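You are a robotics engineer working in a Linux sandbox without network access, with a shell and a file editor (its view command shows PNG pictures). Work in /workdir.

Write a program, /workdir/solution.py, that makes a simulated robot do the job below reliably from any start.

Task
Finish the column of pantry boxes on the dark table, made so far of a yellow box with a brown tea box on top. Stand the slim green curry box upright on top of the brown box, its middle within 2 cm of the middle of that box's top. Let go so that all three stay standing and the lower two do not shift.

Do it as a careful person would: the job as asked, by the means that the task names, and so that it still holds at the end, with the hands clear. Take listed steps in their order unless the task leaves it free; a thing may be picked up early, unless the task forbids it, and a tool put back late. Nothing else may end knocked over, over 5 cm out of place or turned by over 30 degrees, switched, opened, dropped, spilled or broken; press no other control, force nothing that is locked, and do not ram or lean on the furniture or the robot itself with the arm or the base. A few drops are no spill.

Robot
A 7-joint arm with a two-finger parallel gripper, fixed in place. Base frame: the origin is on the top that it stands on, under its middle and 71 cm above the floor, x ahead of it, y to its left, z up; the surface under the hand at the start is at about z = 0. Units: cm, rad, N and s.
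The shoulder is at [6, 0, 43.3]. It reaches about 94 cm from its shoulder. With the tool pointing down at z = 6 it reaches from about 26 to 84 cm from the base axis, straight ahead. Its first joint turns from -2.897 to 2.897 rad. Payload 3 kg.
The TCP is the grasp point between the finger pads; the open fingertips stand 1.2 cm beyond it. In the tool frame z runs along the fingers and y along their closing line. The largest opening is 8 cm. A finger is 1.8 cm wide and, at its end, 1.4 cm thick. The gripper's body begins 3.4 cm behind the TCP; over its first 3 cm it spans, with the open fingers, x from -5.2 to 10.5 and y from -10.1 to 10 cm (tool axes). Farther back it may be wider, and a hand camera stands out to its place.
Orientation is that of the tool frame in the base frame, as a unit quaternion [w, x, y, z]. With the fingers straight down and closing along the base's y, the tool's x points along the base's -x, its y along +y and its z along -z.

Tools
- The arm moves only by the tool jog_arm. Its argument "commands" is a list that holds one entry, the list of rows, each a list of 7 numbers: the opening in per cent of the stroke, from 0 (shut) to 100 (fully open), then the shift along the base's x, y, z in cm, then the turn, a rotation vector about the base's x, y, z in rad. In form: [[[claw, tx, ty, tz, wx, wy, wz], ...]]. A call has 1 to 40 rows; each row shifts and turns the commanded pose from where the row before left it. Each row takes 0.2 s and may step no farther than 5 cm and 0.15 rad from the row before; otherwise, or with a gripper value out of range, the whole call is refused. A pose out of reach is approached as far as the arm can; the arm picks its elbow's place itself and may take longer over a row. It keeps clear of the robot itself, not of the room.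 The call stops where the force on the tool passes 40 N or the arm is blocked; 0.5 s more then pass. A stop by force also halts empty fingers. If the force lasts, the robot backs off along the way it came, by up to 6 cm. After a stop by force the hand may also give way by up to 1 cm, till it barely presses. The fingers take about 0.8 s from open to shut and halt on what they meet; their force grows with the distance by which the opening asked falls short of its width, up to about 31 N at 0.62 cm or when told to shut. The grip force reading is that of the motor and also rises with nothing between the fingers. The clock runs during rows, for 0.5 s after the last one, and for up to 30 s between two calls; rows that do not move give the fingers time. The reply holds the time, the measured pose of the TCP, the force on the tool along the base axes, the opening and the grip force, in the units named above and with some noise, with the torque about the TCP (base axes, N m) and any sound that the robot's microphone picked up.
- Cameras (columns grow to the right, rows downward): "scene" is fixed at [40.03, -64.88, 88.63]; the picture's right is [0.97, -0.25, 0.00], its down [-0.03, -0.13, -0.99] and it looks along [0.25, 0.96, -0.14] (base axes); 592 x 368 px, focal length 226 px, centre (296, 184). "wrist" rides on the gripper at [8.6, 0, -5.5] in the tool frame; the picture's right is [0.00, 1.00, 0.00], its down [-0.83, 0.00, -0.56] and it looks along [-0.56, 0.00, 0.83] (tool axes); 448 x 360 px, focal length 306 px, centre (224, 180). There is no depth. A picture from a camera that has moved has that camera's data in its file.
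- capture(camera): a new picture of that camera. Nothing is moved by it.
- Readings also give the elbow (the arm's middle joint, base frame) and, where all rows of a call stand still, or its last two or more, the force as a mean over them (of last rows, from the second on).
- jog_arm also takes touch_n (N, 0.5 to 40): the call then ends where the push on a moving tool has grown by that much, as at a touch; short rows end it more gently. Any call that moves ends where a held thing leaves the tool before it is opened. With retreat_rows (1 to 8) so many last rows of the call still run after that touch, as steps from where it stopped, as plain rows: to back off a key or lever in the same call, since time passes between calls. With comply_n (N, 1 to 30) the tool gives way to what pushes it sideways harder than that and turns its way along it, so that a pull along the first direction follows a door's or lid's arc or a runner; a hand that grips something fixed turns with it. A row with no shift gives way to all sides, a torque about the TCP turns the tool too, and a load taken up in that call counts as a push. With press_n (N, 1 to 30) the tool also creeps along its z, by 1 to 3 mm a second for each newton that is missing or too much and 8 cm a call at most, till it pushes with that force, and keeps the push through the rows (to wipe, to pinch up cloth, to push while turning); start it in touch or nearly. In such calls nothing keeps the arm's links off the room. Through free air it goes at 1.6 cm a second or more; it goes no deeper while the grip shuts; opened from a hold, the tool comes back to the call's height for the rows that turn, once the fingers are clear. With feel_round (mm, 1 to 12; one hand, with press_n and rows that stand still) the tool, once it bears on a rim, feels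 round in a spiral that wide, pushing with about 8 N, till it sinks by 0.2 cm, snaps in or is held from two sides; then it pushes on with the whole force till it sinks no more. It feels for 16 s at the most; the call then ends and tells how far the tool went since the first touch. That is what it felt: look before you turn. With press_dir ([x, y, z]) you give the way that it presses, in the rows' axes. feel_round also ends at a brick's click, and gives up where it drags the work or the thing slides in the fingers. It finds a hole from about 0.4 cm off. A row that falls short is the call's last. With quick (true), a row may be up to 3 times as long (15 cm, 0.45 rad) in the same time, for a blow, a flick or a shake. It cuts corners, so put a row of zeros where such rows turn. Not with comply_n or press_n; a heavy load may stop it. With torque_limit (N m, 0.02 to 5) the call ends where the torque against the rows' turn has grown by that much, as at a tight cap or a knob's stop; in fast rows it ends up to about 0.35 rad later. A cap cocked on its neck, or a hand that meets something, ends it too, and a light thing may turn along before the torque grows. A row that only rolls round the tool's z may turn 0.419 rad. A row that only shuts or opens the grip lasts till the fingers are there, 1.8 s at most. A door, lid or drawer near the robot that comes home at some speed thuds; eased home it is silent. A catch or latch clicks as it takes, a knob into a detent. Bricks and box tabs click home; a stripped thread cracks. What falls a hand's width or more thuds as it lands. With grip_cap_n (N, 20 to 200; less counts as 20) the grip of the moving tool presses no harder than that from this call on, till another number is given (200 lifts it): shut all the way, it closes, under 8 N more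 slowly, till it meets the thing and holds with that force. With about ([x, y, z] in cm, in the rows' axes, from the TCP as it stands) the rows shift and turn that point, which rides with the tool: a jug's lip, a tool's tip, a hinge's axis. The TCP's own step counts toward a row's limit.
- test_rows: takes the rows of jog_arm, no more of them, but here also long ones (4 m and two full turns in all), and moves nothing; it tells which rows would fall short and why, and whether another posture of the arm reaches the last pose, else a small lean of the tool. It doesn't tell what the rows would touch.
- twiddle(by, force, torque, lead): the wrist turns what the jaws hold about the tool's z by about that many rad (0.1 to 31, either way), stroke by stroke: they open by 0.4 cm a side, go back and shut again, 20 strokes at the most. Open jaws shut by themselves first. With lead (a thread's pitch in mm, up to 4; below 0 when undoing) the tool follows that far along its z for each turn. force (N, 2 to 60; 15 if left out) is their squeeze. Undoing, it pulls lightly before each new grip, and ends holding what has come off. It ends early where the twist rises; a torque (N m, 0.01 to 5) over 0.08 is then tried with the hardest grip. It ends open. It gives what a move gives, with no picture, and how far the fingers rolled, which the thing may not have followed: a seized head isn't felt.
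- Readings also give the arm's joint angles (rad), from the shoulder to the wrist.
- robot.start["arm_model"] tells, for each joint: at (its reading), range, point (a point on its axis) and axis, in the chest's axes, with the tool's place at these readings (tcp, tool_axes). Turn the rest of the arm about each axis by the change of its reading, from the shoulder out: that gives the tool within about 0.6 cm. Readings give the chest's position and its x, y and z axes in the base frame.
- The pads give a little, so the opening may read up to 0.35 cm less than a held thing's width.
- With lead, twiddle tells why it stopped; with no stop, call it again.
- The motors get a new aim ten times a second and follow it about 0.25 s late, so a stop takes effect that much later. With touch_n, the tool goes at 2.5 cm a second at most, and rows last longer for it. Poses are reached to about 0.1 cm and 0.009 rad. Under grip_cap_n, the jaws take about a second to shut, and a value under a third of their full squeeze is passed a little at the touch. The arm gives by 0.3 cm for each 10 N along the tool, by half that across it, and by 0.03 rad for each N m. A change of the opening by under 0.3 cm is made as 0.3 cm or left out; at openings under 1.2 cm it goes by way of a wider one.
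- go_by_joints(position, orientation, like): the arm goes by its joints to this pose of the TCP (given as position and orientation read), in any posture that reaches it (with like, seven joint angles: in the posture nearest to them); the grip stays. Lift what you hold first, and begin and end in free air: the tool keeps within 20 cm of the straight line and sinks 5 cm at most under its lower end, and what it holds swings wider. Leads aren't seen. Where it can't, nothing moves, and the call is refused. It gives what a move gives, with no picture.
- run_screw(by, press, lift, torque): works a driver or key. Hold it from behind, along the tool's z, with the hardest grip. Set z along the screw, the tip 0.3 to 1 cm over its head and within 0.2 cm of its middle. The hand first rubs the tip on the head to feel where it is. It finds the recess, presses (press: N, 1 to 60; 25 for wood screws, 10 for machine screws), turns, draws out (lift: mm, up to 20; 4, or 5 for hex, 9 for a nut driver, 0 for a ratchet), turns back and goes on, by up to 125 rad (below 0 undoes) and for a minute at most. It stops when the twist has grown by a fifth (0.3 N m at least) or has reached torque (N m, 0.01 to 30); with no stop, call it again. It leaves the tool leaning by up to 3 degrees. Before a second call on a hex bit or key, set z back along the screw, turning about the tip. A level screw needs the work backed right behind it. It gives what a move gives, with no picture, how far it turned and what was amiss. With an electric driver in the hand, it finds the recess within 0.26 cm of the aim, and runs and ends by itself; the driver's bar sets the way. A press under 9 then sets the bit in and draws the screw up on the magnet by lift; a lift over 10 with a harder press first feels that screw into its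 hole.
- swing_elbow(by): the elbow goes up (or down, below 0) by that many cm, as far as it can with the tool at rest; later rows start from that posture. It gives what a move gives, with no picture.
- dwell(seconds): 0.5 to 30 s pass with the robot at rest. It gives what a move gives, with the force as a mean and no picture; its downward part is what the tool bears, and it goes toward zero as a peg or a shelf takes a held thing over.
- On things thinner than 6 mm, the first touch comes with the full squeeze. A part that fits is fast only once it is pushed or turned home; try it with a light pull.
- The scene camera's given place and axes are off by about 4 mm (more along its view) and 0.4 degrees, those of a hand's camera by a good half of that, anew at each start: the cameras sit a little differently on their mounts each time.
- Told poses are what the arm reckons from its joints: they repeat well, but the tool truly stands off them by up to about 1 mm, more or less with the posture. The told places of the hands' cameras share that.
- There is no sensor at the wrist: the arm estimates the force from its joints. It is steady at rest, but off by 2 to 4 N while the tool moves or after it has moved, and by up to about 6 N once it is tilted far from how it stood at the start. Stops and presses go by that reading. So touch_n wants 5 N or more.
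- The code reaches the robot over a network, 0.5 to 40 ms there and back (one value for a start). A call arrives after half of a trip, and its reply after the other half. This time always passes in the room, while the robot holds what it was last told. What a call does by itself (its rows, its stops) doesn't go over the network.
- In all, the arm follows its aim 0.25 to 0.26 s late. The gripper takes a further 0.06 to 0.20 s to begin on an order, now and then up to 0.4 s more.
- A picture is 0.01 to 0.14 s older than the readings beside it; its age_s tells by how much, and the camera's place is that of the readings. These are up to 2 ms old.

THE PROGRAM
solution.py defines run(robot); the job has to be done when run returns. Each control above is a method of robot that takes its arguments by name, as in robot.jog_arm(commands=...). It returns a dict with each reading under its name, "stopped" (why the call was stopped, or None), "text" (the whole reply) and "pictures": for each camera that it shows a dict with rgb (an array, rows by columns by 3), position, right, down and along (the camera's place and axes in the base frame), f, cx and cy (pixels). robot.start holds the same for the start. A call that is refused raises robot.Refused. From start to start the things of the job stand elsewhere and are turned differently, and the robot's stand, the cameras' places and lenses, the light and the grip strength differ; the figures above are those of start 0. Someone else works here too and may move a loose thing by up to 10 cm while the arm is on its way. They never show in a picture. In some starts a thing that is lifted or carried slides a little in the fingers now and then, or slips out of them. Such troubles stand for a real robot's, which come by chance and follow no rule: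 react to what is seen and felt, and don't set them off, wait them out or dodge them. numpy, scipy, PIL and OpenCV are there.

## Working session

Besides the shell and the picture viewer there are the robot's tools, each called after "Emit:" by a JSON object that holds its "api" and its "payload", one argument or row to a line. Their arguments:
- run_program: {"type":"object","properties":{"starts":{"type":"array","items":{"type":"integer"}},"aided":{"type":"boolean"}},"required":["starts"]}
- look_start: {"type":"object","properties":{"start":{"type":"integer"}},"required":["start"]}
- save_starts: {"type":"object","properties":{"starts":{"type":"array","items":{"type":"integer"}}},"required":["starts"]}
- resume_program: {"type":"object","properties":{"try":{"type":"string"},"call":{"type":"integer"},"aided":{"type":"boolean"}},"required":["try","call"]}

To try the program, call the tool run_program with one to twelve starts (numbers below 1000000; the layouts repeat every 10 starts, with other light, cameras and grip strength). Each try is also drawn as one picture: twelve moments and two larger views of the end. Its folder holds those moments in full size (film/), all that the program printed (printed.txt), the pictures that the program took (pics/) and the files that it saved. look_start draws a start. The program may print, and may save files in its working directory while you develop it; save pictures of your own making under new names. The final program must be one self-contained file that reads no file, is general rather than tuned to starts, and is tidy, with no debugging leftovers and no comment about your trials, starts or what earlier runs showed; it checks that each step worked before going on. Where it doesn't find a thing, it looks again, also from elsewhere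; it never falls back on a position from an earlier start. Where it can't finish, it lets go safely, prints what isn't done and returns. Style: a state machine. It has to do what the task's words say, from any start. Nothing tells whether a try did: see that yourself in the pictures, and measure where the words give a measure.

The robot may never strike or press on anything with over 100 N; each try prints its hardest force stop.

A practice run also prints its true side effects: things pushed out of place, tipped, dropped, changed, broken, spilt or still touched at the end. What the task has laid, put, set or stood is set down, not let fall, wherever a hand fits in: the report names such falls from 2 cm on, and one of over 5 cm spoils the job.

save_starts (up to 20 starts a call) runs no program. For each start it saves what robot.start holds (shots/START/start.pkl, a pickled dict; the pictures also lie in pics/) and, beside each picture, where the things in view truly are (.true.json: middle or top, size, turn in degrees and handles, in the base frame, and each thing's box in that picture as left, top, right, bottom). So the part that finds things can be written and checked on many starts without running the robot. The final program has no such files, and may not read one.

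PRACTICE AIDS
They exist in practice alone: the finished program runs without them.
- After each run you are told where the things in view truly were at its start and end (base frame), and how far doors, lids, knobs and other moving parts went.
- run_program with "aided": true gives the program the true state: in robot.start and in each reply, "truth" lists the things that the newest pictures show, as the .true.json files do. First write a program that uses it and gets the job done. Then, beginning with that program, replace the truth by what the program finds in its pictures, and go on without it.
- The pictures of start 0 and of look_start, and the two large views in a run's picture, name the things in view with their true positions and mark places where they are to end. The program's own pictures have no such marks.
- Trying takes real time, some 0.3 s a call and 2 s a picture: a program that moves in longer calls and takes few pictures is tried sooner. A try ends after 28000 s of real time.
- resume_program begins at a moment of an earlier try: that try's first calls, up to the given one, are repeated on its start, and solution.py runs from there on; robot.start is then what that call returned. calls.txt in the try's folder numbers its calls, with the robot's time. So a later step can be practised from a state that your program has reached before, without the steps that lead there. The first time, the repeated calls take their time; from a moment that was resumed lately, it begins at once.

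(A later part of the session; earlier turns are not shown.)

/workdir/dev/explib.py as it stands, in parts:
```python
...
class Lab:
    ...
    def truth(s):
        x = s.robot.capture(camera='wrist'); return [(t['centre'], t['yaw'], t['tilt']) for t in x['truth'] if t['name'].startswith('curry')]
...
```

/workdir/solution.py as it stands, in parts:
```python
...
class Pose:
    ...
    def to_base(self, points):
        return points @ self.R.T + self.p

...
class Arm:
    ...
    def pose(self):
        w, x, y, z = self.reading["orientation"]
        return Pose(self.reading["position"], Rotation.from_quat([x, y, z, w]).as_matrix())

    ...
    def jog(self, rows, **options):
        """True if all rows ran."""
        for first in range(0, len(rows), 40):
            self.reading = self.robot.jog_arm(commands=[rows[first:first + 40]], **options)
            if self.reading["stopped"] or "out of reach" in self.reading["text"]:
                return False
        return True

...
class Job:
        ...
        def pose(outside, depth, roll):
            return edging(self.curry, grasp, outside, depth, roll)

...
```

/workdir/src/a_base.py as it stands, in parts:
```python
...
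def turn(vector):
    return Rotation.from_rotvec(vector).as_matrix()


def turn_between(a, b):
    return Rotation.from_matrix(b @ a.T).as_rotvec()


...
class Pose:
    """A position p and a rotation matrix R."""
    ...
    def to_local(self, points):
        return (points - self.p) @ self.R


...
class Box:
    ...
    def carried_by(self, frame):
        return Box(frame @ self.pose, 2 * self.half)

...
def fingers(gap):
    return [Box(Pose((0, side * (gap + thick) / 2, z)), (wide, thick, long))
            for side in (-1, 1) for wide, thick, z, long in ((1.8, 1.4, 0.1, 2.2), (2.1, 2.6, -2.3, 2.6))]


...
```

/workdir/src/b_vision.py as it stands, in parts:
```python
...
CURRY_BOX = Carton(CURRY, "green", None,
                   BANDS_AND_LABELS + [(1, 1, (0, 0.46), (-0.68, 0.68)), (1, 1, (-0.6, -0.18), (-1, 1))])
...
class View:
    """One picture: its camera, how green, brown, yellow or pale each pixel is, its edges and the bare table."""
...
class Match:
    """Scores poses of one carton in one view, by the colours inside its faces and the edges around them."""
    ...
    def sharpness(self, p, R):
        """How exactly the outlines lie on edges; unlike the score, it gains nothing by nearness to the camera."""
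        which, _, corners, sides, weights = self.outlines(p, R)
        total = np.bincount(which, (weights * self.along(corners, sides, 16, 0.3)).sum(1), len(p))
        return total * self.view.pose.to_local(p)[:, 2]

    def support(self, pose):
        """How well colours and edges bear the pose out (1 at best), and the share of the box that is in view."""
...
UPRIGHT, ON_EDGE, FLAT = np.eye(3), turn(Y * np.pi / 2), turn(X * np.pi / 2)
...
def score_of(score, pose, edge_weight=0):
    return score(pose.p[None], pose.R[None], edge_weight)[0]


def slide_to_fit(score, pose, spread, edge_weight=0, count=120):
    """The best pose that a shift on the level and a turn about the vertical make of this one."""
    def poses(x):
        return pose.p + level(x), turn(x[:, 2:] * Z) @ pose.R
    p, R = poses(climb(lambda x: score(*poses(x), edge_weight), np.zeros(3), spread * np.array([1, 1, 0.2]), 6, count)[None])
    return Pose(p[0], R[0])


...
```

```bash
cd /workdir; sed -n 330,640p src/c_job.py; cat dev/trace.py; cat dev/sum.py
```

```text
        """Look at a box that has fallen from more sides, to see how it lies and what is around it."""
        views = [self.view()]
        for variant in (1, 2):
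            if self.look_at(self.curry.p, 46, np.pi, 0.3, variant):
                views.append(self.view())
        self.curry = find_fallen(views, self.tea, self.curry)
        self.clutter = Clutter(views, self.curry)
        return self.approach

    def approach(self):
        """Choose a grasp and bring the open fingers round the box, looking again on the way."""
        arm = self.arm
        if is_upright(self.curry):
            self.plan = plan_stacking(arm, self.curry, self.tea)
        else:
            self.plan = Righting(arm, self.tea, self.clutter).plan(self.curry, 7 + 3 * self.visits["turn_over"])
        if not self.plan:
            raise Trouble("the hand cannot get at it")
        grasp, came = self.plan.grasp, []
        self.travel(self.plan.start)
        arm.grip(grasp.opening)
        for stage in range(2):
            way = way_down(self.curry, grasp)[stage:]
            came.append(way[0])
            arrived = arm.keeps_clear(way, column_of(self.tea)) and arm.move(came[-1], step=2.0)
            seen = find_curry(self.view(), self.tea, self.curry)
            if not (arrived and is_curry(seen)) or apart(seen.pose, self.curry) > 1.0:
                print("The curry box is not where it was seen before.")
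                arm.move(came[0])
                return self.survey
            self.curry = seen.pose
        if arm.keeps_clear(way_down(self.curry, grasp)[2:], column_of(self.tea)):
            if grasp.tip is not None:
                return self.edge_in
            if arm.move(self.curry @ grasp.on_box, step=0.5, touch_n=8):
                return self.take
        print("The fingers did not get round the curry box.")
        arm.move(*reversed(came), step=2.0)
        return self.survey

    def edge_in(self):
        """Get the fingers down both sides of the flat box, which is as wide as they open.

        Each fingertip in turn feels its top. Then the first goes down beside it and pushes it along,
        which leaves the second just clear of its far edge, and the hand rolls level and presses down.
        """
        arm, grasp = self.arm, self.plan.grasp
        up = self.curry.R @ resting_axes(self.curry)[0].R[:, 2]

        def pose(outside, depth, roll):
            return edging(self.curry, grasp, outside, depth, roll)

        def sunk():
            return (pose(0, 0, 0).to_base(grasp.tip) - arm.pose.to_base(grasp.tip)) @ up

        def feel(outside):
            arm.move(pose(outside, -1.4, ROLL), step=1.0)
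            missed = arm.move(pose(outside, 1.8, ROLL), step=0.15, touch_n=6)
            depth = sunk()
            arm.move(pose(outside, depth - 1.0, ROLL), step=1.0)
            return np.nan if missed else depth

        near, far = feel(-1.0) + ROLL * 1.4, feel(0.8) - ROLL * STROKE
        if not abs(far - near) < 1.4:
            print("The top of the curry box was not felt where it was seen.")
            arm.move(*way_in(self.curry @ grasp.on_box)[1::-1], step=2.0)
            return self.survey
        inward = -np.sign(grasp.tip[1]) * pose(0, 0, 0).R[:, 1]
        self.curry = self.curry.turned((near - far) / 7.3 * np.cross(inward, up), pose(0, 0, 0).to_base(grasp.tip)).shifted(-near * up)
        arm.move(pose(0.8, -0.6, ROLL), pose(0.8, 0.33, ROLL), pose(-0.4, 0.33, ROLL), step=0.3)
        arm.move(pose(-0.55, 0.33, 0), step=0.1, touch_n=25)
        unloaded = arm.reading["wrist_force"] @ up
        for _ in range(9):
            if sunk() > ENTRY - 0.15 or arm.reading["wrist_force"] @ up - unloaded > 23:
                break
            arm.move(arm.pose.shifted(-0.35 * up), step=0.1)
        depth = sunk()
        self.curry = arm.pose.shifted((depth - ENTRY) * up) @ grasp.on_box.inverse()
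        self.hold = arm.pose.inverse() @ self.curry
        if depth > 0.8:
            return self.take if self.plan.slide is None else self.tip_up
        print("The fingers did not get round the curry box.")
        self.release()
        return self.survey

    def tip_up(self):
        """Raise the flat box by its top end, loosely held, till it stands."""
        arm = self.arm
        grasp = self.plan.grasp._replace(on_box=self.hold.inverse())
        poses, goal = tipping(self.curry, grasp, self.plan.slide)
        arm.move(poses[0], step=0.5)
        arm.move(*poses[1:], step=0.7)
        self.hold = arm.pose.inverse() @ goal
        self.release()
        return self.survey

    def take(self):
        """Shut the fingers and check that they hold the box as planned."""
        self.arm.grip(0)
        planned = self.hold = self.arm.pose.inverse() @ self.curry
        if abs(self.arm.gap - self.plan.grasp.width) < 0.5 and self.check_hold() and apart(self.hold, planned) < 1.5:
            return self.lift
        print("The fingers have not taken the curry box well.")
        self.release()
        return self.survey

    def lift(self):
        """Raise the box off its support and check that it has come along."""
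        arm, planned = self.arm, self.hold
        self.haul(arm.pose.shifted(3 * (Z + 0.15 * away_from(self.tea, self.curry))), step=1.0)
        if (not self.check_hold() or apart(self.hold, planned) > 1.2) and self.visits["put_back"] < 5:
            print("The curry box has slid in the fingers.")
            return self.put_back
        return self.turn_over if self.plan.rise else self.place if self.curry.p[2] > COLUMN_TOP else self.carry

    def turn_over(self):
        """Swing the fallen box round to its planned pose on the table, and leave it there."""
        plan = self.plan
        self.haul((self.curry @ plan.grasp.on_box).shifted(plan.rise * Z), step=2.0)
        arrived = self.arm.swing_to(plan.end)
        self.check_grip()
        if not arrived:
            raise Trouble("the arm cannot turn it over")
        self.curry = plan.goal
        self.haul((plan.goal @ self.hold.inverse()).shifted(CARRY_GAP * Z), step=2.0)
        self.set_down(plan.goal)
        self.release()
        return self.survey

    def carry(self):
        """Take the box over the column, and see where the column's top is now."""
        route = carry_route(self.arm.pose, self.hold, self.plan.goal, self.tea)
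        for way in (route, [beside_column(route[-1], self.curry, self.tea)]):
            self.haul(*way, step=2.0)
            view = self.view()
            self.check_hold(view)
            column = find_column(view, self.tea, [Box(self.arm.pose @ self.hold, CURRY)])
            if is_column(column):
                self.tea = column.pose
                return self.place
        print("The column is not where it was seen before.")
        self.haul(route[1], route[0], step=2.0)
        self.tea = None
        return self.put_back

    def place(self):
        """Set the box down on the middle of the brown box, and let go."""
        goal = upright_at(top_of(self.tea), self.plan.goal.R)
        self.haul((goal @ self.hold.inverse()).shifted(CARRY_GAP * Z), step=2.0)
        self.set_down(goal)
        self.release()
        return self.verify

    def verify(self):
        """Look at the finished column; take the box again if it stands too far off the middle."""
        for attempt in range(3):
            if not self.look_at(top_of(self.tea) + 3 * Z, 38, np.pi - 0.7, 0.65, attempt):
                continue
            view = self.view()
            curry = find_curry(view, self.tea, upright_at(top_of(self.tea), self.plan.goal.R))
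            if not (is_curry(curry) and is_upright(curry.pose) and curry.pose.p[2] > COLUMN_TOP):
                continue
            column = find_column(view, self.tea, [Box(curry.pose, CURRY)])
            if is_column(column):
                self.tea = column.pose
            self.curry = curry.pose
            off = np.linalg.norm(level(self.curry.p - self.tea.p))
            if off > AIM and (self.visits["verify"] < 3 or off > 2.0):
                return self.approach
            print(f"Done: the curry box stands on the brown box, {off:.1f} cm from the middle of its top.")
            return None
        return self.survey

    def put_back(self):
        """Set the box down where it came from, so as to take it afresh."""
        self.set_down(self.curry)
        self.release()
        return self.survey

    def back_off(self):
        """Take the empty hand out of the way of a box that has slipped."""
        self.hold = None
        self.arm.grip(self.plan.grasp.opening)
        self.arm.move(self.arm.pose.shifted(6 * Z).raised_to(TRAVEL_Z))
        return self.survey

    def let_go(self):
        """Leave things safe: whatever is held is set down, and the hand is raised."""
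        try:
            if self.hold:
                self.set_down(self.curry)
                self.release()
            self.arm.move(self.arm.pose.raised_to(TRAVEL_Z))
        except (Trouble, Dropped, self.robot.Refused) as trouble:
            print(f"The hand could not be cleared: {trouble!r}")

    # ---- looking

    def view(self):
        picture = self.robot.capture(camera="wrist")["pictures"]["wrist"]
        return View(picture, [finger.carried_by(self.arm.pose) for finger in fingers(self.arm.gap)])

    def likely_spots(self):
        """Where to look: where the scene camera sees the boxes, around them, then all over the table."""
        view = View(self.robot.capture(camera="scene")["pictures"]["scene"])
        seen = find_curry(view, self.tea)
        curry, tea = seen.pose if is_curry(seen) else self.curry, self.tea
        if curry and not tea:
            seen = find_column(view, places=PLACES[np.linalg.norm(PLACES - curry.p[:2], axis=1) < 45])
            tea = seen.pose if seen and seen.edges > 0.7 else None
        known = [pose.p for pose in (curry, tea) if pose]
        spots = [np.mean(known, 0)] + [known[0] + 22 * way for way in (0 * X, Y, -Y, -X)] if known else []
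        return spots + [turn(azimuth * Z) @ (62, 0, 10) for azimuth in (1.0, 1.5, 0.5, 0.0, -0.5)]

    def look_at(self, target, distance, heading, slant, variant):
        """Point the wrist camera at the target; each variant prefers another side. False if out of reach."""
        azimuth = np.arctan2(target[1], target[0])
        sides = [(heading, slant), (azimuth, slant + 0.3), (azimuth + np.pi / 2, slant)]
        for heading, tilt in sides[variant % 3:] + sides[:variant % 3]:
            pose = lookout(target, distance, heading, tilt).raised_to(COLUMN_TOP + CURRY[2] + 6)
            for joints, in self.arm.postures([pose], []):
                self.travel(joints)
                self.arm.move(self.arm.pose)
                return True
        return False

    def check_hold(self, view=None):
        """Measure how the box sits in the fingers. False if the picture does not tell."""
        seen = find_held(view or self.view(), self.arm.pose, self.hold)
        if seen.colours > 0.4:
            self.hold = seen.pose
        return seen.colours > 0.4

    def check_grip(self):
        if self.arm.gap < self.plan.grasp.width - 0.8 or "left the tool" in (self.arm.reading["stopped"] or ""):
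            raise Dropped

    # ---- moving

    def travel(self, joints):
        """Take the empty hand to a posture, over the top of everything."""
        arm = self.arm
        obstacles = (column_of(self.tea) if self.tea else []) + ([Box(self.curry, CURRY)] if self.curry else [])
        for _ in range(3):
            path = [arm.forward(between)[0] for between in np.linspace(arm.joints, joints, 32)]
            hand = np.vstack([HAND, finger_points(arm.gap)])
            if clearance(hand, path, obstacles) > 2.5 and min(pose.p[2] for pose in path) > TRAVEL_Z - 4:
                break
            arm.move(arm.pose.shifted(6 * Z))
        if arm.swing_to(joints):
            return
        if self.tea or not all(arm.swing_to(posture) for posture in [*ROUND_THE_MAST, joints]):
            raise Trouble("the arm is blocked")

    def haul(self, *poses, step, touch_n=None):
        """Move with the box in the fingers. True if a touch ended the move."""
        arrived = self.arm.move(*poses, step=step, **({"touch_n": touch_n} if touch_n else {}))
        self.check_grip()
        if not arrived and not touch_n:
            raise Trouble("the arm cannot go on with it")
        return not arrived

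    def set_down(self, goal):
        """Lower the held box to the goal till its support is felt."""
        arm = self.arm
        for _ in range(6):
            self.check_hold()
            tool = goal @ self.hold.inverse()
            height = arm.pose.p[2] - tool.p[2]
            if height > 2.0:
                touched = self.haul(tool.shifted(height * Z), tool.shifted(1.2 * Z), step=0.4, touch_n=8)
            else:
                touched = self.haul(tool.shifted(height * Z), tool.shifted(-1.2 * Z), step=0.15, touch_n=5)
            if touched:
                self.check_hold()
                if lowest(arm.pose @ self.hold) < lowest(goal) + 0.9:
                    return
        raise Trouble("no support is felt under it")

    def release(self):
        """Open the fingers and draw them off the box."""
        arm = self.arm
        arm.grip(self.plan.grasp.opening)
        self.curry = arm.pose @ self.hold
        if self.plan.grasp.tip is not None:
            self.twist_off()
        self.hold = None
        high, near, _ = way_in(arm.pose)
        arm.move(near, step=1.0)
        arm.move(high)

    def twist_off(self):
        """Open pads still cling to a box as wide as the stroke: twist them to and fro as they rise, till it stays behind."""
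        arm, tip = self.arm, self.plan.grasp.tip * (1, 0, 1)
        spot = self.hold.inverse().to_base(tip)
        for _ in range(40):
            start = arm.pose
            arm.move(*[start.turned(0.139 * (-1) ** k * start.R[:, 1], start.to_base(0.6 * tip)).shifted(0.04 * k * Z)
                       for k in range(10)], start.shifted(0.4 * Z), step=3.5)
            box = arm.pose @ self.hold if self.check_hold() else self.curry
            if clearance(tip[None], [arm.pose], [Box(box, CURRY)]) > 0.6:
                return
            raised = (box.to_base(spot) - self.curry.to_base(spot))[2]
            if raised > 0.4:
                arm.move(arm.pose.shifted((0.2 - raised) * Z), step=0.3)
        raise Trouble("it clings to the fingers")


def run(robot):
    Job(robot).run()


import pickle as _pickle
_LOG = []
def _fmt(s):
    if s is None: return 'None'
    rv = np.degrees(Rotation.from_matrix(s.pose.R).as_rotvec())
    return f"{s.pose.p} rot{rv.round()} c{s.colours:.2f} e{s.edges:.2f} v{s.in_view:.2f}"
def _wrap(name):
    f = globals()[name]
    def g(*a, **k):
        r = f(*a, **k); _LOG.append(f"   {name} {_fmt(r)}"); return r
    globals()[name] = g
for _n in ('find_curry', 'find_column', 'find_held'): _wrap(_n)
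def _state(name):
    f = getattr(Job, name)
    def g(self, *a, **k):
        _LOG.append(f"{name} t={self.arm.reading['clock']} tcp={self.arm.pose.p} gap={self.arm.gap} j={self.arm.joints}")
        return f(self, *a, **k)
    g.__name__ = name
    setattr(Job, name, g)
for _n in [n for n in 'survey approach take lift carry place verify put_back back_off inspect turn_over tip_up edge_in twist_off let_go release pull_in'.split() if hasattr(Job, n)]: _state(_n)
_ff = find_fallen
def find_fallen(*a):
    r = _ff(*a); _LOG.append(f"   find_fallen {r.p} top{r.R[:,2]} front{r.R[:,1]}"); return r
_pl = Righting.plan
def _p(self, curry, lay):
    r = _pl(self, curry, lay)
    if lay: _LOG.append(f"   PLAN {r and (r.grasp.on_box.p, r.grasp.on_box.R[:,2], r.grasp.tip, 'goal', r.goal.p, r.goal.R[:,2], r.goal.R[:,1], r.rise, r.slide, r.start, r.end)}".replace('array',''))
    return r
Righting.plan = _p
_jog = Arm.jog
def _j(self, rows, **o):
    r = _jog(self, rows, **o)
    if not r: _LOG.append(f"   STOP {self.pose.p} F={self.reading['wrist_force']} {str(self.reading['stopped'] or self.reading['text'][-250:])[:150]}")
    return r
Arm.jog = _j
class _Spy:
    def __init__(self, robot): self._r = robot
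    def __getattr__(self, n): return getattr(self._r, n)
    def capture(self, **k):
        x = self._r.capture(**k)
        t = [f"{t['centre']} yaw{t['yaw']} tilt{t['tilt']}" for t in x.get('truth', []) if t['name'].startswith('curry')]
        _LOG.append(f"  pic {len(_PICS)} {k['camera']} {t}"); _PICS.append(x)
        return x
_PICS = []
def run(robot):
    np.set_printoptions(suppress=True, precision=2, linewidth=200)
    try: Job(_Spy(robot)).run()
    finally:
        open('trace.txt', 'w').write('\n'.join(_LOG) + '\n'); _pickle.dump(_PICS, open('pics.pkl', 'wb'))
import sys,glob,re
for d in sorted(glob.glob(sys.argv[1])):
    try: L=open(d+'/trace.txt').read().splitlines()
    except Exception as e: print(d,'no trace'); continue
    print(d.split('/')[-1],' '.join(l.split()[0][:4] for l in L if l and not l.startswith(' ')))
    if len(sys.argv)>2:
        for l in L:
            if re.search(sys.argv[2],l): print('    ',l[:140].strip())
```

```bash
cd /workdir; tail -c +5500 runs/059_start36/trace.txt | head -c 5000; ls runs | tail -5; ls runs/059_start36 runs/059_start36/pics | head -60
```

```text
9.2, 37.0, 1.4] yaw-140.0 tilt90']
   find_curry [18.76 37.28  1.4 ] rot[86. 31. 31.] c0.78 e0.76 v1.00
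  pic 25 wrist ['[19.2, 37.0, 1.4] yaw-140.0 tilt90']
   find_curry [18.74 37.2   1.4 ] rot[86. 32. 32.] c0.65 e0.35 v0.61
edge_in t=287.6 tcp=[24.7  30.06  7.46] gap=8.0 j=[0.91 0.49 0.04 2.58 1.67 0.5  0.15]
   STOP [22.31 31.6   4.68] F=[-0.7, 2.8, 1.9] stopped in row 11: the force on the tool changed by as much as was asked; the commanded pose now lies on the row's line, as far along as the tool got
   STOP [23.75 32.76  3.99] F=[0.6, 3.5, 2.6] stopped in row 16: the force on the tool changed by as much as was asked; the commanded pose now lies on the row's line, as far along as the tool got
   STOP [22.72 31.88  4.09] F=[0.1, 4.4, 2.6] stopped in row 4: the force on the tool passed its limit at 43 N (the readings are from after the stop); the commanded pose is now the measured one
release t=316.0 tcp=[22.78 31.89  3.93] gap=8.0 j=[0.9  0.62 0.1  2.48 1.66 0.47 0.23]
twist_off t=317.0 tcp=[22.79 31.89  3.92] gap=8.0 j=[0.9  0.62 0.1  2.48 1.66 0.47 0.23]
  pic 26 wrist ['[18.8, 36.7, 1.4] yaw-142.0 tilt90']
   find_held [4.31 0.11 6.2 ] rot[-95. -95.  49.] c0.62 e0.35 v0.71
  pic 27 wrist ['[18.8, 36.7, 1.4] yaw-142.0 tilt90']
   find_held [4.25 0.03 6.25] rot[-95. -95.  49.] c0.62 e0.35 v0.72
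  pic 28 wrist ['[18.9, 36.5, 1.4] yaw-142.0 tilt90']
   find_held [4.02 0.06 6.32] rot[-95. -95.  49.] c0.62 e0.39 v0.73
  pic 29 wrist ['[18.9, 36.5, 1.4] yaw-142.0 tilt90']
   find_held [3.78 0.05 6.7 ] rot[-95. -95.  49.] c0.61 e0.39 v0.75
  pic 30 wrist ['[18.9, 36.5, 1.4] yaw-142.0 tilt90']
   find_held [ 3.47 -0.01  7.15] rot[-95. -95.  49.] c0.60 e0.39 v0.77
survey t=347.7 tcp=[24.72 29.93 36.04] gap=8.0 j=[ 0.8  -0.5   0.01  2.8   0.67  0.94  1.26]
  pic 31 scene ['[18.9, 36.5, 1.4] yaw-142.0 tilt90']
   find_curry [18.51 37.26  1.4 ] rot[86. 31. 31.] c0.63 e0.48 v0.57
  pic 32 wrist ['[18.9, 36.5, 1.4] yaw-142.0 tilt90']
   find_column [30.04 50.19 21.  ] rot[0. 0. 3.] c0.77 e0.73 v1.00
   find_curry [18.54 37.01  1.4 ] rot[86. 31. 31.] c0.80 e0.76 v1.00
inspect t=355.6 tcp=[33.   43.75 53.16] gap=8.0 j=[ 1.11 -0.23 -0.01  2.11 -0.29  1.14 -1.93]
  pic 33 wrist ['[18.9, 36.5, 1.4] yaw-142.0 tilt90']
  pic 34 wrist ['[18.9, 36.5, 1.4] yaw-142.0 tilt90']
  pic 35 wrist ['[18.9, 36.5, 1.4] yaw-142.0 tilt90']
   find_fallen [18.71 36.67  1.4 ] top[ 0.63 -0.77  0.  ] front[0. 0. 1.]
approach t=367.6 tcp=[24.72 33.88 48.99] gap=8.0 j=[ 1.12 -0.53  0.07  2.45 -0.28  1.25 -1.4 ]
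   PLAN (([ 0.  ,  1.19, -0.56]), ([ 0.  , -0.97, -0.26]), ([-0.9, -4. ,  1.2]), 'goal', ([22. , 36. ,  1.4]), ([ 0.63, -0.77,  0.  ]), ([0., 0., 1.]), 9.0, None, ([ 2.36, -1.22, -1.22,  2.69, -1.02,  1.16, -3.5 ]), ([ 2.63, -1.31, -2.01,  2.57, -1.74,  0.86, -3.39]))
  pic 36 wrist ['[18.9, 36.5, 1.4] yaw-142.0 tilt90']
   find_curry [18.41 36.74  1.4 ] rot[86. 30. 30.] c0.74 e0.69 v1.00
  pic 37 wrist ['[18.9, 36.5, 1.4] yaw-142.0 tilt90']
   find_curry [18.49 37.07  1.4 ] rot[86. 30. 30.] c0.38 e0.48 v1.00
survey t=398.9 tcp=[19.29 35.97 36.09] gap=8.0 j=[ 2.34 -1.19 -1.21  2.69 -0.99  1.13 -3.52]
  pic 38 scene ['[18.9, 36.5, 1.4] yaw-142.0 tilt90']
   find_curry None
  pic 39 wrist ['[18.9, 36.5, 1.4] yaw-142.0 tilt90']
   find_column [30.05 50.18 21.  ] rot[0. 0. 3.] c0.78 e0.74 v1.00
   find_curry [18.55 37.01  1.4 ] rot[86. 31. 31.] c0.79 e0.76 v1.00
inspect t=404.3 tcp=[32.92 43.51 53.14] gap=8.0 j=[ 1.09 -0.24  0.01  2.12 -0.29  1.14 -1.94]
  pic 40 wrist ['[18.9, 36.5, 1.4] yaw-142.0 tilt90']
  pic 41 wrist ['[18.9, 36.5, 1.4] yaw-142.0 tilt90']
  pic 42 wrist ['[18.9, 36.5, 1.4] yaw-142.0 tilt90']
   find_fallen [18.77 36.65  1.4 ] top[ 0.63 -0.78  0.  ] front[-0.  0.  1.]
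approach t=415.7 tcp=[24.74 33.92 48.99] gap=8.0 j=[ 1.12 -0.53  0.07  2.45 -0.28  1.25 -1.41]
   PLAN (([ 0.  ,  1.19, -0.56]), ([ 0.  , -0.97, -0.26]), ([-0.9, -4. ,  1.2]), 'goal', ([20. , 36. ,  1.4]), ([ 0.63, -0.78,  0.  ]), ([0., 0., 1.]), 9.0, None, ([ 2.35, -1.22, -1.22,  2.69, -1.02,  1.15, -3.5 ]), ([ 2.71, -1.2 , -2.05,  2.59, -1.73,  0.75, -3.3 ]))
  pic 43 wrist ['[18.9, 36.5, 1.4] yaw-142.0 tilt90']
   find_curry [18.41 36.77  1.4 ] rot[86. 30. 30.] c0.74 e0.70 v1.00
  pic 44 wrist ['[18.9, 36.5, 1.4] yaw-142.0 tilt90']
   find_curry [21.01 35.49  8.  ] rot[  0.   0. -31.] c0.29 e0.03 v0.03
survey t=448.2 tcp=[19.31 35.94 36.04] gap=8.0 j=[ 2.35 -1.2  -1.22  2.69 -1.    1.14 -3.5 ]
  pic 45 scene ['[18.9, 36.5, 1.4] yaw-142.0 tilt90']
   find_curry None
  pic 46 wrist ['[18.9, 36.5, 1.4] yaw-142.0 tilt90']
   find_column [30.06 50.19 21.  ] rot[0. 0. 3.] c0.78 e0.73 v1.00
   find_curry [18.57 36.97  1.4 ] rot[86. 31. 31.] c0.79 e0.76 v1.00
inspect t=453.5 tcp=[32.99 43.46 53.14] gap=8.0 j=[ 1.09 -0.24  0.01  2.12 -0.29  1.14 -1.94]
  pic 47 wrist ['[18.9, 36.5, 1.4] yaw-142.0 tilt90']
  pic 48 wrist ['[18.9, 36.5, 1.4] yaw-142.0 tilt90']
  pic 49 wrist ['[18.9, 36.5, 1.4] yaw-142.0 tilt90']
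   find_fallen [18.76 36.67  1.4 ] top[ 0.63 -0.78055_start36
056_start36
057_start36
058_start36
059_start36
runs/059_start36:
calls.txt
film
film.png
pics
pics.pkl
printed.txt
solution.py
trace.txt

runs/059_start36/pics:
064_wrist.json
064_wrist.png
065_scene.json
065_scene.png
070_wrist.json
070_wrist.png
073_wrist.json
073_wrist.png
078_wrist.json
078_wrist.png
079_wrist.json
079_wrist.png
083_wrist.json
083_wrist.png
088_wrist.json
088_wrist.png
096_wrist.json
096_wrist.png
099_wrist.json
099_wrist.png
121_wrist.json
121_wrist.png
123_wrist.json
123_wrist.png
129_wrist.json
129_wrist.png
132_wrist.json
132_wrist.png
134_wrist.json
134_wrist.png
137_wrist.json
137_wrist.png
140_wrist.json
140_wrist.png
142_wrist.json
142_wrist.png
144_wrist.json
144_wrist.png
147_wrist.json
147_wrist.png
150_scene.json
150_scene.png
155_wrist.json
155_wrist.png
156_wrist.json
156_wrist.png
161_wrist.json
161_wrist.png
165_wrist.json
```

```bash
cd /workdir; cat > dev/montage.py <<'E'
import sys,pickle,numpy as np,cv2
d=sys.argv[1]; idx=[int(x) for x in sys.argv[2].split(',')]
P=pickle.load(open(d+'/pics.pkl','rb'))
ims=[]
for i in idx:
    p=P[i]['pictures']; k='wrist' if 'wrist' in p else 'scene'
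    im=np.array(p[k]['rgb'],np.uint8); im=cv2.resize(im,(448,360)); im=np.ascontiguousarray(im)
    cv2.putText(im,str(i),(5,20),0,0.7,(255,0,0),2); ims.append(im)
while len(ims)%3: ims.append(np.zeros_like(ims[0]))
M=np.vstack([np.hstack(ims[i:i+3]) for i in range(0,len(ims),3)])
cv2.imwrite('/tmp/m.png',M[...,::-1])
E
python dev/montage.py runs/059_start36 32,33,34,36,37,44
```

```text
(no output)
```

View /tmp/m.png

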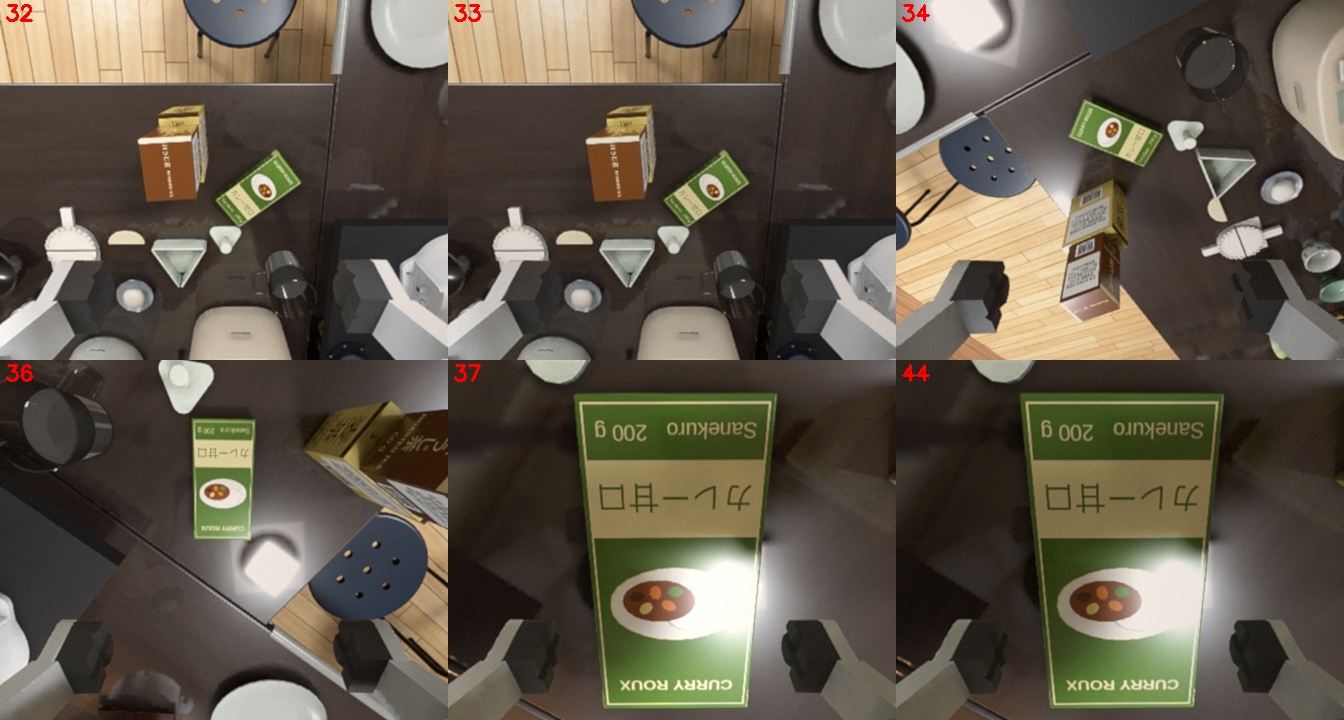

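```bash
cd /workdir; grep -l "slipped out" runs/*/printed.txt | sed 's/.printed.txt//' | while read d; do echo "$d: $(grep -c . $d/printed.txt) $(tail -1 $d/printed.txt | cut -c1-110)"; done; ls runs | wc -l; ls runs | cut -d_ -f1 | uniq -c | tr '\n' ' '
```

```text
runs/021_start207: 3 Done: the curry box stands on the brown box, 0.2 cm from the middle of its top.
runs/023_start211: 2 Not done: the curry box is not standing on the column, because it lies on its side.
runs/023_start216: 2 Not done: the curry box is not standing on the column, because the curry box cannot be found.
runs/023_start218: 2 Not done: the curry box is not standing on the column, because it lies on its side.
runs/023_start220: 2 Not done: the curry box is not standing on the column, because it lies on its side.
runs/023_start221: 4 Not done: the curry box is not standing on the column, because it lies on its side.
runs/023_start222: 2 Done: the curry box stands on the brown box, 0.1 cm from the middle of its top.
runs/030_start221: 2 Not done: the curry box is not standing on the column, because it lies on its side.
runs/030_start36: 3 Not done: the curry box is not standing on the column, because it lies on its side.
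127
      1 002       1 003      10 004       4 009       2 010       5 011      10 012      12 013       1 014       1 015       1 016       1 017       1 018       1 019       1 020       4 021      12 022      12 023       1 024       1 025       1 026       1 027       1 028       1 029      12 030       1 031       1 032       1 033       1 034       1 035       1 036       1 037       1 038       1 039       1 040       1 041       1 042       1 043       1 044       1 045       1 046       1 047       1 048       1 049       1 050       1 051       1 052       1 053       1 054       1 055       1 056       1 057       1 058       1 059 
```

```bash
cd /workdir; sed -n 120,150p runs/059_start36/calls.txt | cut -c1-200; cat dev/explib.py; cat dev/exp.py
```

```text
120 230.9 s jog_arm
121 230.9 s capture
122 233.5 s jog_arm
123 236.2 s jog_arm
124 236.2 s capture
125 239.3 s go_by_joints
126 241.2 s go_by_joints
127 243.2 s go_by_joints
128 244.1 s jog_arm
129 244.1 s capture
130 246.5 s capture
131 248.8 s go_by_joints
132 250.9 s go_by_joints
133 251.8 s jog_arm
134 251.8 s capture
135 253.7 s go_by_joints
136 255.4 s go_by_joints
137 256.4 s jog_arm
138 256.4 s capture
139 277.9 s go_by_joints
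140 279.8 s go_by_joints
141 281.7 s go_by_joints
142 282.6 s jog_arm
143 283.7 s jog_arm
144 283.7 s capture
145 287.6 s jog_arm
146 287.6 s capture
147 289.9 s jog_arm
148 292.7 s jog_arm
149 293.8 s jog_arm
150 294.9 s jog_arm

np.set_printoptions(suppress=True,precision=2,linewidth=170)
class Lab:
    def __init__(s, robot): s.robot, s.arm = robot, Arm(robot)
    def truth(s):
        x = s.robot.capture(camera='wrist'); return [(t['centre'], t['yaw'], t['tilt']) for t in x['truth'] if t['name'].startswith('curry')]
    def st(s, tag, pic=False):
        r = s.robot.dwell(seconds=0.5); s.arm.reading = r
        print(tag, s.arm.pose.p, r['mean force'], r['finger_gap'], r['finger_force'], s.truth() if pic else '')

def run(robot):
    L = Lab(robot); arm = L.arm
    arm.move(arm.pose.shifted(1.0*Z),step=.5)
    P = arm.pose; L.st('s',True)
    c = P.to_base(np.array([0.5*np.sign(-P.R[2,0]),0,0.7]))
    y,x,z = P.R[:,1],P.R[:,0],P.R[:,2]
    def wig(tag,ax,amp,n,step):
        arm.move(*[P.turned(amp*(-1)**k*ax,c) for k in range(n)],P,step=step); L.st(tag,True)
    robot.dwell(seconds=20); L.st('wait',True)
    wig('y .14',y,.139,10,3.5); wig('y .14',y,.139,10,3.5)
    wig('y .07',y,.069,20,3.5); wig('y .07',y,.069,20,3.5)
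    wig('y .3 slow',y,.3,4,1.5)
    wig('z .07',Z,.069,20,3.5); 
    wig('x .07',unit(level(x)),.069,20,3.5); 
    wig('x .14',unit(level(x)),.139,10,3.5); 
```

```bash
cd /workdir; sed -n 146,175p runs/059_start36/calls.txt | cut -c1-200; grep -n PLAN runs/059_start36/trace.txt | head -2 | cut -c1-400
```

```text
146 287.6 s capture
147 289.9 s jog_arm
148 292.7 s jog_arm
149 293.8 s jog_arm
150 294.9 s jog_arm
151 298.5 s jog_arm
152 299.5 s jog_arm
153 302.0 s jog_arm
154 307.1 s jog_arm
155 308.6 s jog_arm
156 310.2 s jog_arm
157 311.5 s jog_arm
158 313.0 s jog_arm
159 314.5 s jog_arm
160 316.0 s jog_arm
161 317.0 s jog_arm
162 321.7 s jog_arm
163 321.7 s capture
164 327.0 s jog_arm
165 327.0 s capture
166 332.3 s jog_arm
167 332.3 s capture
168 337.4 s jog_arm
169 337.4 s capture
170 342.9 s jog_arm
171 342.9 s capture
172 345.2 s jog_arm
173 347.7 s jog_arm
174 347.7 s capture
175 350.4 s go_by_joints
20:   PLAN (([0.  , 1.28, 3.61]), ([ 0.  , -0.71, -0.71]), ([-0.9,  4. ,  1.2]), 'goal', ([20. , 36. ,  1.4]), ([ 0.63, -0.77,  0.  ]), ([0., 0., 1.]), np.float64(35.0), None, ([ 1.24, -0.41, -0.04,  2.82,  1.49,  0.35,  1.25]), ([ 0.82, -0.49,  0.01,  2.8 ,  1.  ,  0.99,  1.07]))
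67:   PLAN (([0.  , 1.29, 6.62]), ([ 0.  , -0.87, -0.5 ]), ([-0.9,  4. ,  1.2]), 'goal', ([22.03, 33.72,  8.  ]), ([-0., -0.,  1.]), ([-0.64,  0.76, -0.  ]), None, 14, ([ 0.81, -0.51, -0.  ,  2.81,  0.68,  0.9 ,  1.23]), None)
```

```bash
cd /workdir; cat > dev/exp.py <<'E'

def run(robot):
    L = Lab(robot); arm = L.arm
    def depth(): return 2.8 - arm.pose.to_base(np.array([-0.9,0,1.2]))[2]
    def show(tag,pic=False):
        r=arm.reading; P=arm.pose
        print(tag,'d=%.2f'%depth(),P.p,'F',r['wrist_force'],'M',r['moment'],'gap',r['finger_gap'],r['finger_force'],'y',np.round(P.R[:,1],3).tolist(),str(r['stopped'])[:60], L.truth() if pic else '')
    show('s',True)
    for k in range(6):
        arm.jog([[100,0,0,-0.0875,0,0,0]]*4+[[100,0,0,0,0,0,0]]); show('press',k%2==1)
E
cat src/[abc]_*.py dev/explib.py dev/exp.py > solution.py
```

```text
(no output)
```

Emit:
{"api": "resume_program", "payload": {
  "try": "059_start36",
  "call": 154,
  "aided": true
}}

```text
start 36: the program ran to its end; ended at 318 s after 10 calls; force stops 2, the hardest at 40 N; side effects: curry tipped; curry is still touched; picture: runs/060_start36/film.png
truly, at the start (base frame, cm): curry roux box middle [18.8, 60.9, 8.0], turned 180.0 degrees; roasted tea box middle [30.0, 50.0, 21.0], turned 180.0 degrees
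truly, at the end (base frame, cm): curry roux box middle [20.5, 34.3, 1.4], turned -140.0 degrees; roasted tea box middle [30.2, 50.0, 21.0], turned -177.0 degrees; rice ball mould middle [1.8, 53.0, 2.0], turned 90.0 degrees; folded dumpling skin middle [7.5, 65.0, 0.4], turned 90.0 degrees
truly, parts that move: dumpling press leaf turns from 0 (shut) to 180 (open) degrees: -0 at the start, -0 to -0 on the way, -0 at the end
s d=0.06 [22.69 31.82  4.23] F [-1.9, 4.3, 14.7] M [-0.8, 0.23, -0.18] gap 8.0 0.0 y [0.76, 0.649, -0.015] None [([20.8, 34.4, 1.4], -143.0, 90)]
press d=0.11 [22.69 31.82  4.18] F [-0.5, 4.8, 24.3] M [-1.05, 0.5, -0.19] gap 7.98 0.0 y [0.761, 0.648, -0.023] None 
press d=0.18 [22.72 31.83  4.11] F [-1.4, 4.7, 34.9] M [-1.36, 0.81, -0.19] gap 8.0 0.0 y [0.76, 0.648, -0.037] None [([20.8, 34.4, 1.4], -143.0, 90)]
press d=0.87 [22.62 31.67  3.42] F [-0.5, 3.3, 0.1] M [-0.51, -0.19, 0.03] gap 8.0 0.3 y [0.762, 0.646, -0.034] stopped in row 5: the force on the tool passed its limit at  
press d=0.92 [22.64 31.7   3.37] F [-2.5, 3.0, 7.6] M [-0.49, -0.25, 0.02] gap 8.0 0.2 y [0.762, 0.647, -0.028] None [([20.5, 34.3, 1.4], -140.0, 90)]
press d=1.01 [22.67 31.7   3.28] F [-4.2, 2.0, 18.3] M [-0.54, -0.17, -0.05] gap 8.0 0.1 y [0.762, 0.647, -0.031] None 
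press d=1.19 [22.65 31.72  3.1 ] F [-5.1, 2.3, 24.4] M [-0.7, -0.09, -0.04] gap 8.0 0.9 y [0.762, 0.646, -0.035] None [([20.5, 34.3, 1.4], -140.0, 90)]
```

```bash
cd /workdir; cat > dev/close.py <<'E'
import sys,glob,pickle
exec(open('src/a_base.py').read()+open('src/b_vision.py').read())
np.set_printoptions(suppress=True,precision=2,linewidth=200)
for d in sorted(glob.glob(sys.argv[1])):
    try: P=pickle.load(open(d+'/pics.pkl','rb'))
    except Exception: continue
    for i,x in enumerate(P):
        if 'wrist' not in x['pictures']: continue
        t=[t for t in x.get('truth',[]) if t['name'].startswith('curry')]
        if not t or abs(t[0]['centre'][2]-1.4)>0.05 or x['position'][2]>12: continue
        t=t[0]
        w,a,b,c=x['orientation']; tool=Pose(x['position'],Rotation.from_quat([a,b,c,w]).as_matrix())
        view=View(x['pictures']['wrist'],[f.carried_by(tool) for f in fingers(x['finger_gap'])])
        m=Match(view,CURRY_BOX)
        cands=[Pose(t['centre'],turn(Z*np.radians(t['yaw']+k))@R) for k in (0,180) for R in (FLAT,FLAT.T)]
        true=max(cands,key=lambda p:score_of(m.score,p))
        known=Pose(true.p+(0.3,-0.3,0),turn(Z*0.04)@true.R)
        def err(p): 
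            l=true.to_local(p.p); return "lat%+.2f long%+.2f yaw%+.1f"%(l[0],l[2],np.degrees(turn_between(true.R,p.R)[2]))
        p0=slide_to_fit(m.score,known,0.7); p1=slide_to_fit(m.score,p0,0.3,4); p2=slide_to_fit(m.score,p0,0.3,25); p3=slide_to_fit(lambda p,R,_:m.sharpness(p,R),p2,0.15)
        print(d[5:],i,'z%.1f'%x['position'][2],'|',err(p1),'|',err(p2),'|',err(p3),'| c%.2f e%.2f'%m.support(p2)[:2])
E
python dev/close.py 'runs/05[5-9]*' | head -70
```

```text
Traceback (most recent call last):
  File "/workdir/dev/close.py", line 10, in <module>
    if not t or abs(t[0]['centre'][2]-1.4)>0.05 or x['position'][2]>12: continue
                                                   ~^^^^^^^^^^^^
KeyError: 'position'
```

```bash
cd /workdir; python - <<'E'
import pickle
P=pickle.load(open('runs/059_start36/pics.pkl','rb')); print(P[3].keys(), P[3]['pictures']['wrist'].keys()); print(P[3]['text'][:300])
E
sed -i "s/ or x\['position'\]\[2\]>12/ or x['pictures']['wrist']['position'][2]>22/; s/^        w,a,b,c=.*/        pic=x['pictures']['wrist']; Rc=np.transpose([pic[k] for k in ('right','down','along')]); Rt=Rc@np.c_[Y,np.cross(CAMERA_ALONG,Y),CAMERA_ALONG].T; tool=Pose(pic['position']-Rt@CAMERA_AT,Rt)/; s/x\['finger_gap'\]/8.0/; s/x\['position'\]\[2\]/tool.p[2]/" dev/close.py; python dev/close.py 'runs/05[5-9]*' | head -60
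```

```text
dict_keys(['stopped', 'text', 'taken', 'truth', 'pictures']) dict_keys(['position', 'right', 'down', 'along', 'f', 'cx', 'cy', 'age_s', 'rgb'])
taken
059_start36 8 z6.6 | lat-0.03 long-0.50 yaw+0.6 | lat+0.00 long-0.52 yaw+0.3 | lat+0.19 long-0.55 yaw+0.7 | c0.58 e0.51
059_start36 9 z2.4 | lat+0.04 long-0.62 yaw+0.0 | lat+0.06 long-0.62 yaw+0.2 | lat+0.25 long-0.63 yaw-0.0 | c0.56 e0.33
059_start36 14 z3.2 | lat-0.26 long-0.71 yaw-0.4 | lat-0.28 long-0.72 yaw-0.2 | lat-0.48 long-0.70 yaw-0.1 | c0.50 e0.35
059_start36 15 z3.6 | lat-0.28 long-0.58 yaw+0.6 | lat+0.02 long-0.58 yaw+0.8 | lat+0.22 long-0.60 yaw+0.6 | c0.53 e0.37
059_start36 16 z4.1 | lat-0.24 long-0.56 yaw-0.3 | lat-0.26 long-0.55 yaw-0.0 | lat-0.44 long-0.57 yaw-0.1 | c0.56 e0.41
059_start36 17 z4.5 | lat-0.25 long-0.64 yaw+0.0 | lat-0.29 long-0.68 yaw-0.2 | lat-0.46 long-0.66 yaw+0.1 | c0.56 e0.41
059_start36 18 z4.8 | lat-0.23 long-0.64 yaw+0.2 | lat-0.25 long-0.64 yaw-0.1 | lat-0.46 long-0.66 yaw+0.2 | c0.56 e0.42
059_start36 25 z7.5 | lat-0.02 long-0.45 yaw+0.1 | lat-0.27 long-0.45 yaw+0.1 | lat-0.48 long-0.50 yaw+0.1 | c0.64 e0.36
059_start36 26 z4.0 | lat-0.24 long-0.48 yaw-0.2 | lat-0.25 long-0.48 yaw-0.6 | lat-0.45 long-0.48 yaw-0.3 | c0.56 e0.34
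059_start36 27 z4.1 | lat-0.29 long-0.46 yaw-0.2 | lat-0.32 long-0.49 yaw-0.6 | lat-0.51 long-0.47 yaw-0.2 | c0.56 e0.32
059_start36 28 z4.2 | lat-0.27 long-0.51 yaw+0.6 | lat-0.29 long-0.52 yaw+0.5 | lat-0.49 long-0.51 yaw+0.5 | c0.55 e0.33
059_start36 29 z4.6 | lat-0.30 long-0.47 yaw+0.6 | lat-0.30 long-0.46 yaw+0.6 | lat-0.53 long-0.47 yaw+0.7 | c0.55 e0.35
059_start36 30 z5.1 | lat-0.28 long-0.47 yaw+1.0 | lat-0.30 long-0.46 yaw+0.6 | lat-0.51 long-0.47 yaw+0.7 | c0.53 e0.35
059_start36 37 z7.9 | lat+0.03 long-0.70 yaw+0.6 | lat+0.24 long-0.71 yaw+0.4 | lat+0.24 long-0.73 yaw+0.5 | c0.36 e0.51
059_start36 44 z7.9 | lat+0.04 long-0.69 yaw+0.7 | lat+0.04 long-0.71 yaw+0.6 | lat+0.23 long-0.72 yaw+0.5 | c0.36 e0.48
059_start36 51 z8.0 | lat+0.04 long-0.69 yaw+0.6 | lat+0.06 long-0.70 yaw+0.4 | lat+0.25 long-0.71 yaw+0.4 | c0.36 e0.49
059_start36 58 z7.9 | lat+0.05 long-0.70 yaw+0.7 | lat+0.06 long-0.70 yaw+0.4 | lat+0.25 long-0.72 yaw+0.4 | c0.36 e0.48
059_start36 65 z7.8 | lat+0.00 long-0.69 yaw+0.5 | lat+0.20 long-0.69 yaw+0.5 | lat+0.21 long-0.71 yaw+0.4 | c0.36 e0.51
059_start36 72 z7.9 | lat+0.03 long-0.69 yaw+0.6 | lat+0.03 long-0.71 yaw+0.3 | lat+0.23 long-0.71 yaw+0.4 | c0.34 e0.49
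059_start36 79 z7.9 | lat+0.03 long-0.70 yaw+0.5 | lat+0.04 long-0.71 yaw+0.4 | lat+0.23 long-0.72 yaw+0.4 | c0.35 e0.49
059_start36 86 z7.8 | lat+0.00 long-0.69 yaw+0.8 | lat+0.03 long-0.71 yaw+0.4 | lat+0.22 long-0.71 yaw+0.3 | c0.36 e0.48
059_start36 93 z7.9 | lat+0.05 long-0.67 yaw+0.5 | lat+0.07 long-0.70 yaw+0.6 | lat+0.25 long-0.70 yaw+0.5 | c0.36 e0.48
059_start36 100 z7.9 | lat+0.04 long-0.67 yaw+0.5 | lat+0.03 long-0.68 yaw+0.5 | lat+0.23 long-0.70 yaw+0.4 | c0.36 e0.49
059_start36 107 z7.9 | lat+0.05 long-0.70 yaw+0.6 | lat+0.06 long-0.71 yaw+0.8 | lat+0.25 long-0.73 yaw+0.4 | c0.36 e0.48
059_start36 114 z7.9 | lat+0.02 long-0.69 yaw+0.6 | lat+0.03 long-0.69 yaw+0.5 | lat+0.23 long-0.72 yaw+0.5 | c0.37 e0.48
059_start36 121 z8.0 | lat+0.03 long-0.69 yaw+0.7 | lat+0.07 long-0.70 yaw+1.1 | lat+0.22 long-0.72 yaw+0.4 | c0.36 e0.49
059_start36 128 z8.0 | lat+0.03 long-0.70 yaw+0.6 | lat+0.06 long-0.70 yaw+0.5 | lat+0.24 long-0.73 yaw+0.5 | c0.37 e0.49
059_start36 135 z8.0 | lat+0.00 long-0.70 yaw+0.5 | lat+0.02 long-0.70 yaw+0.5 | lat+0.22 long-0.73 yaw+0.6 | c0.37 e0.48
059_start36 142 z7.9 | lat+0.01 long-0.68 yaw+0.6 | lat+0.04 long-0.72 yaw+0.4 | lat+0.22 long-0.73 yaw+0.5 | c0.35 e0.49
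059_start36 149 z8.0 | lat+0.03 long-0.71 yaw+0.7 | lat+0.21 long-0.73 yaw+0.4 | lat+0.22 long-0.73 yaw+0.4 | c0.34 e0.51
059_start36 156 z7.9 | lat+0.03 long-0.67 yaw+0.6 | lat+0.03 long-0.70 yaw+0.4 | lat+0.23 long-0.71 yaw+0.4 | c0.37 e0.48
```

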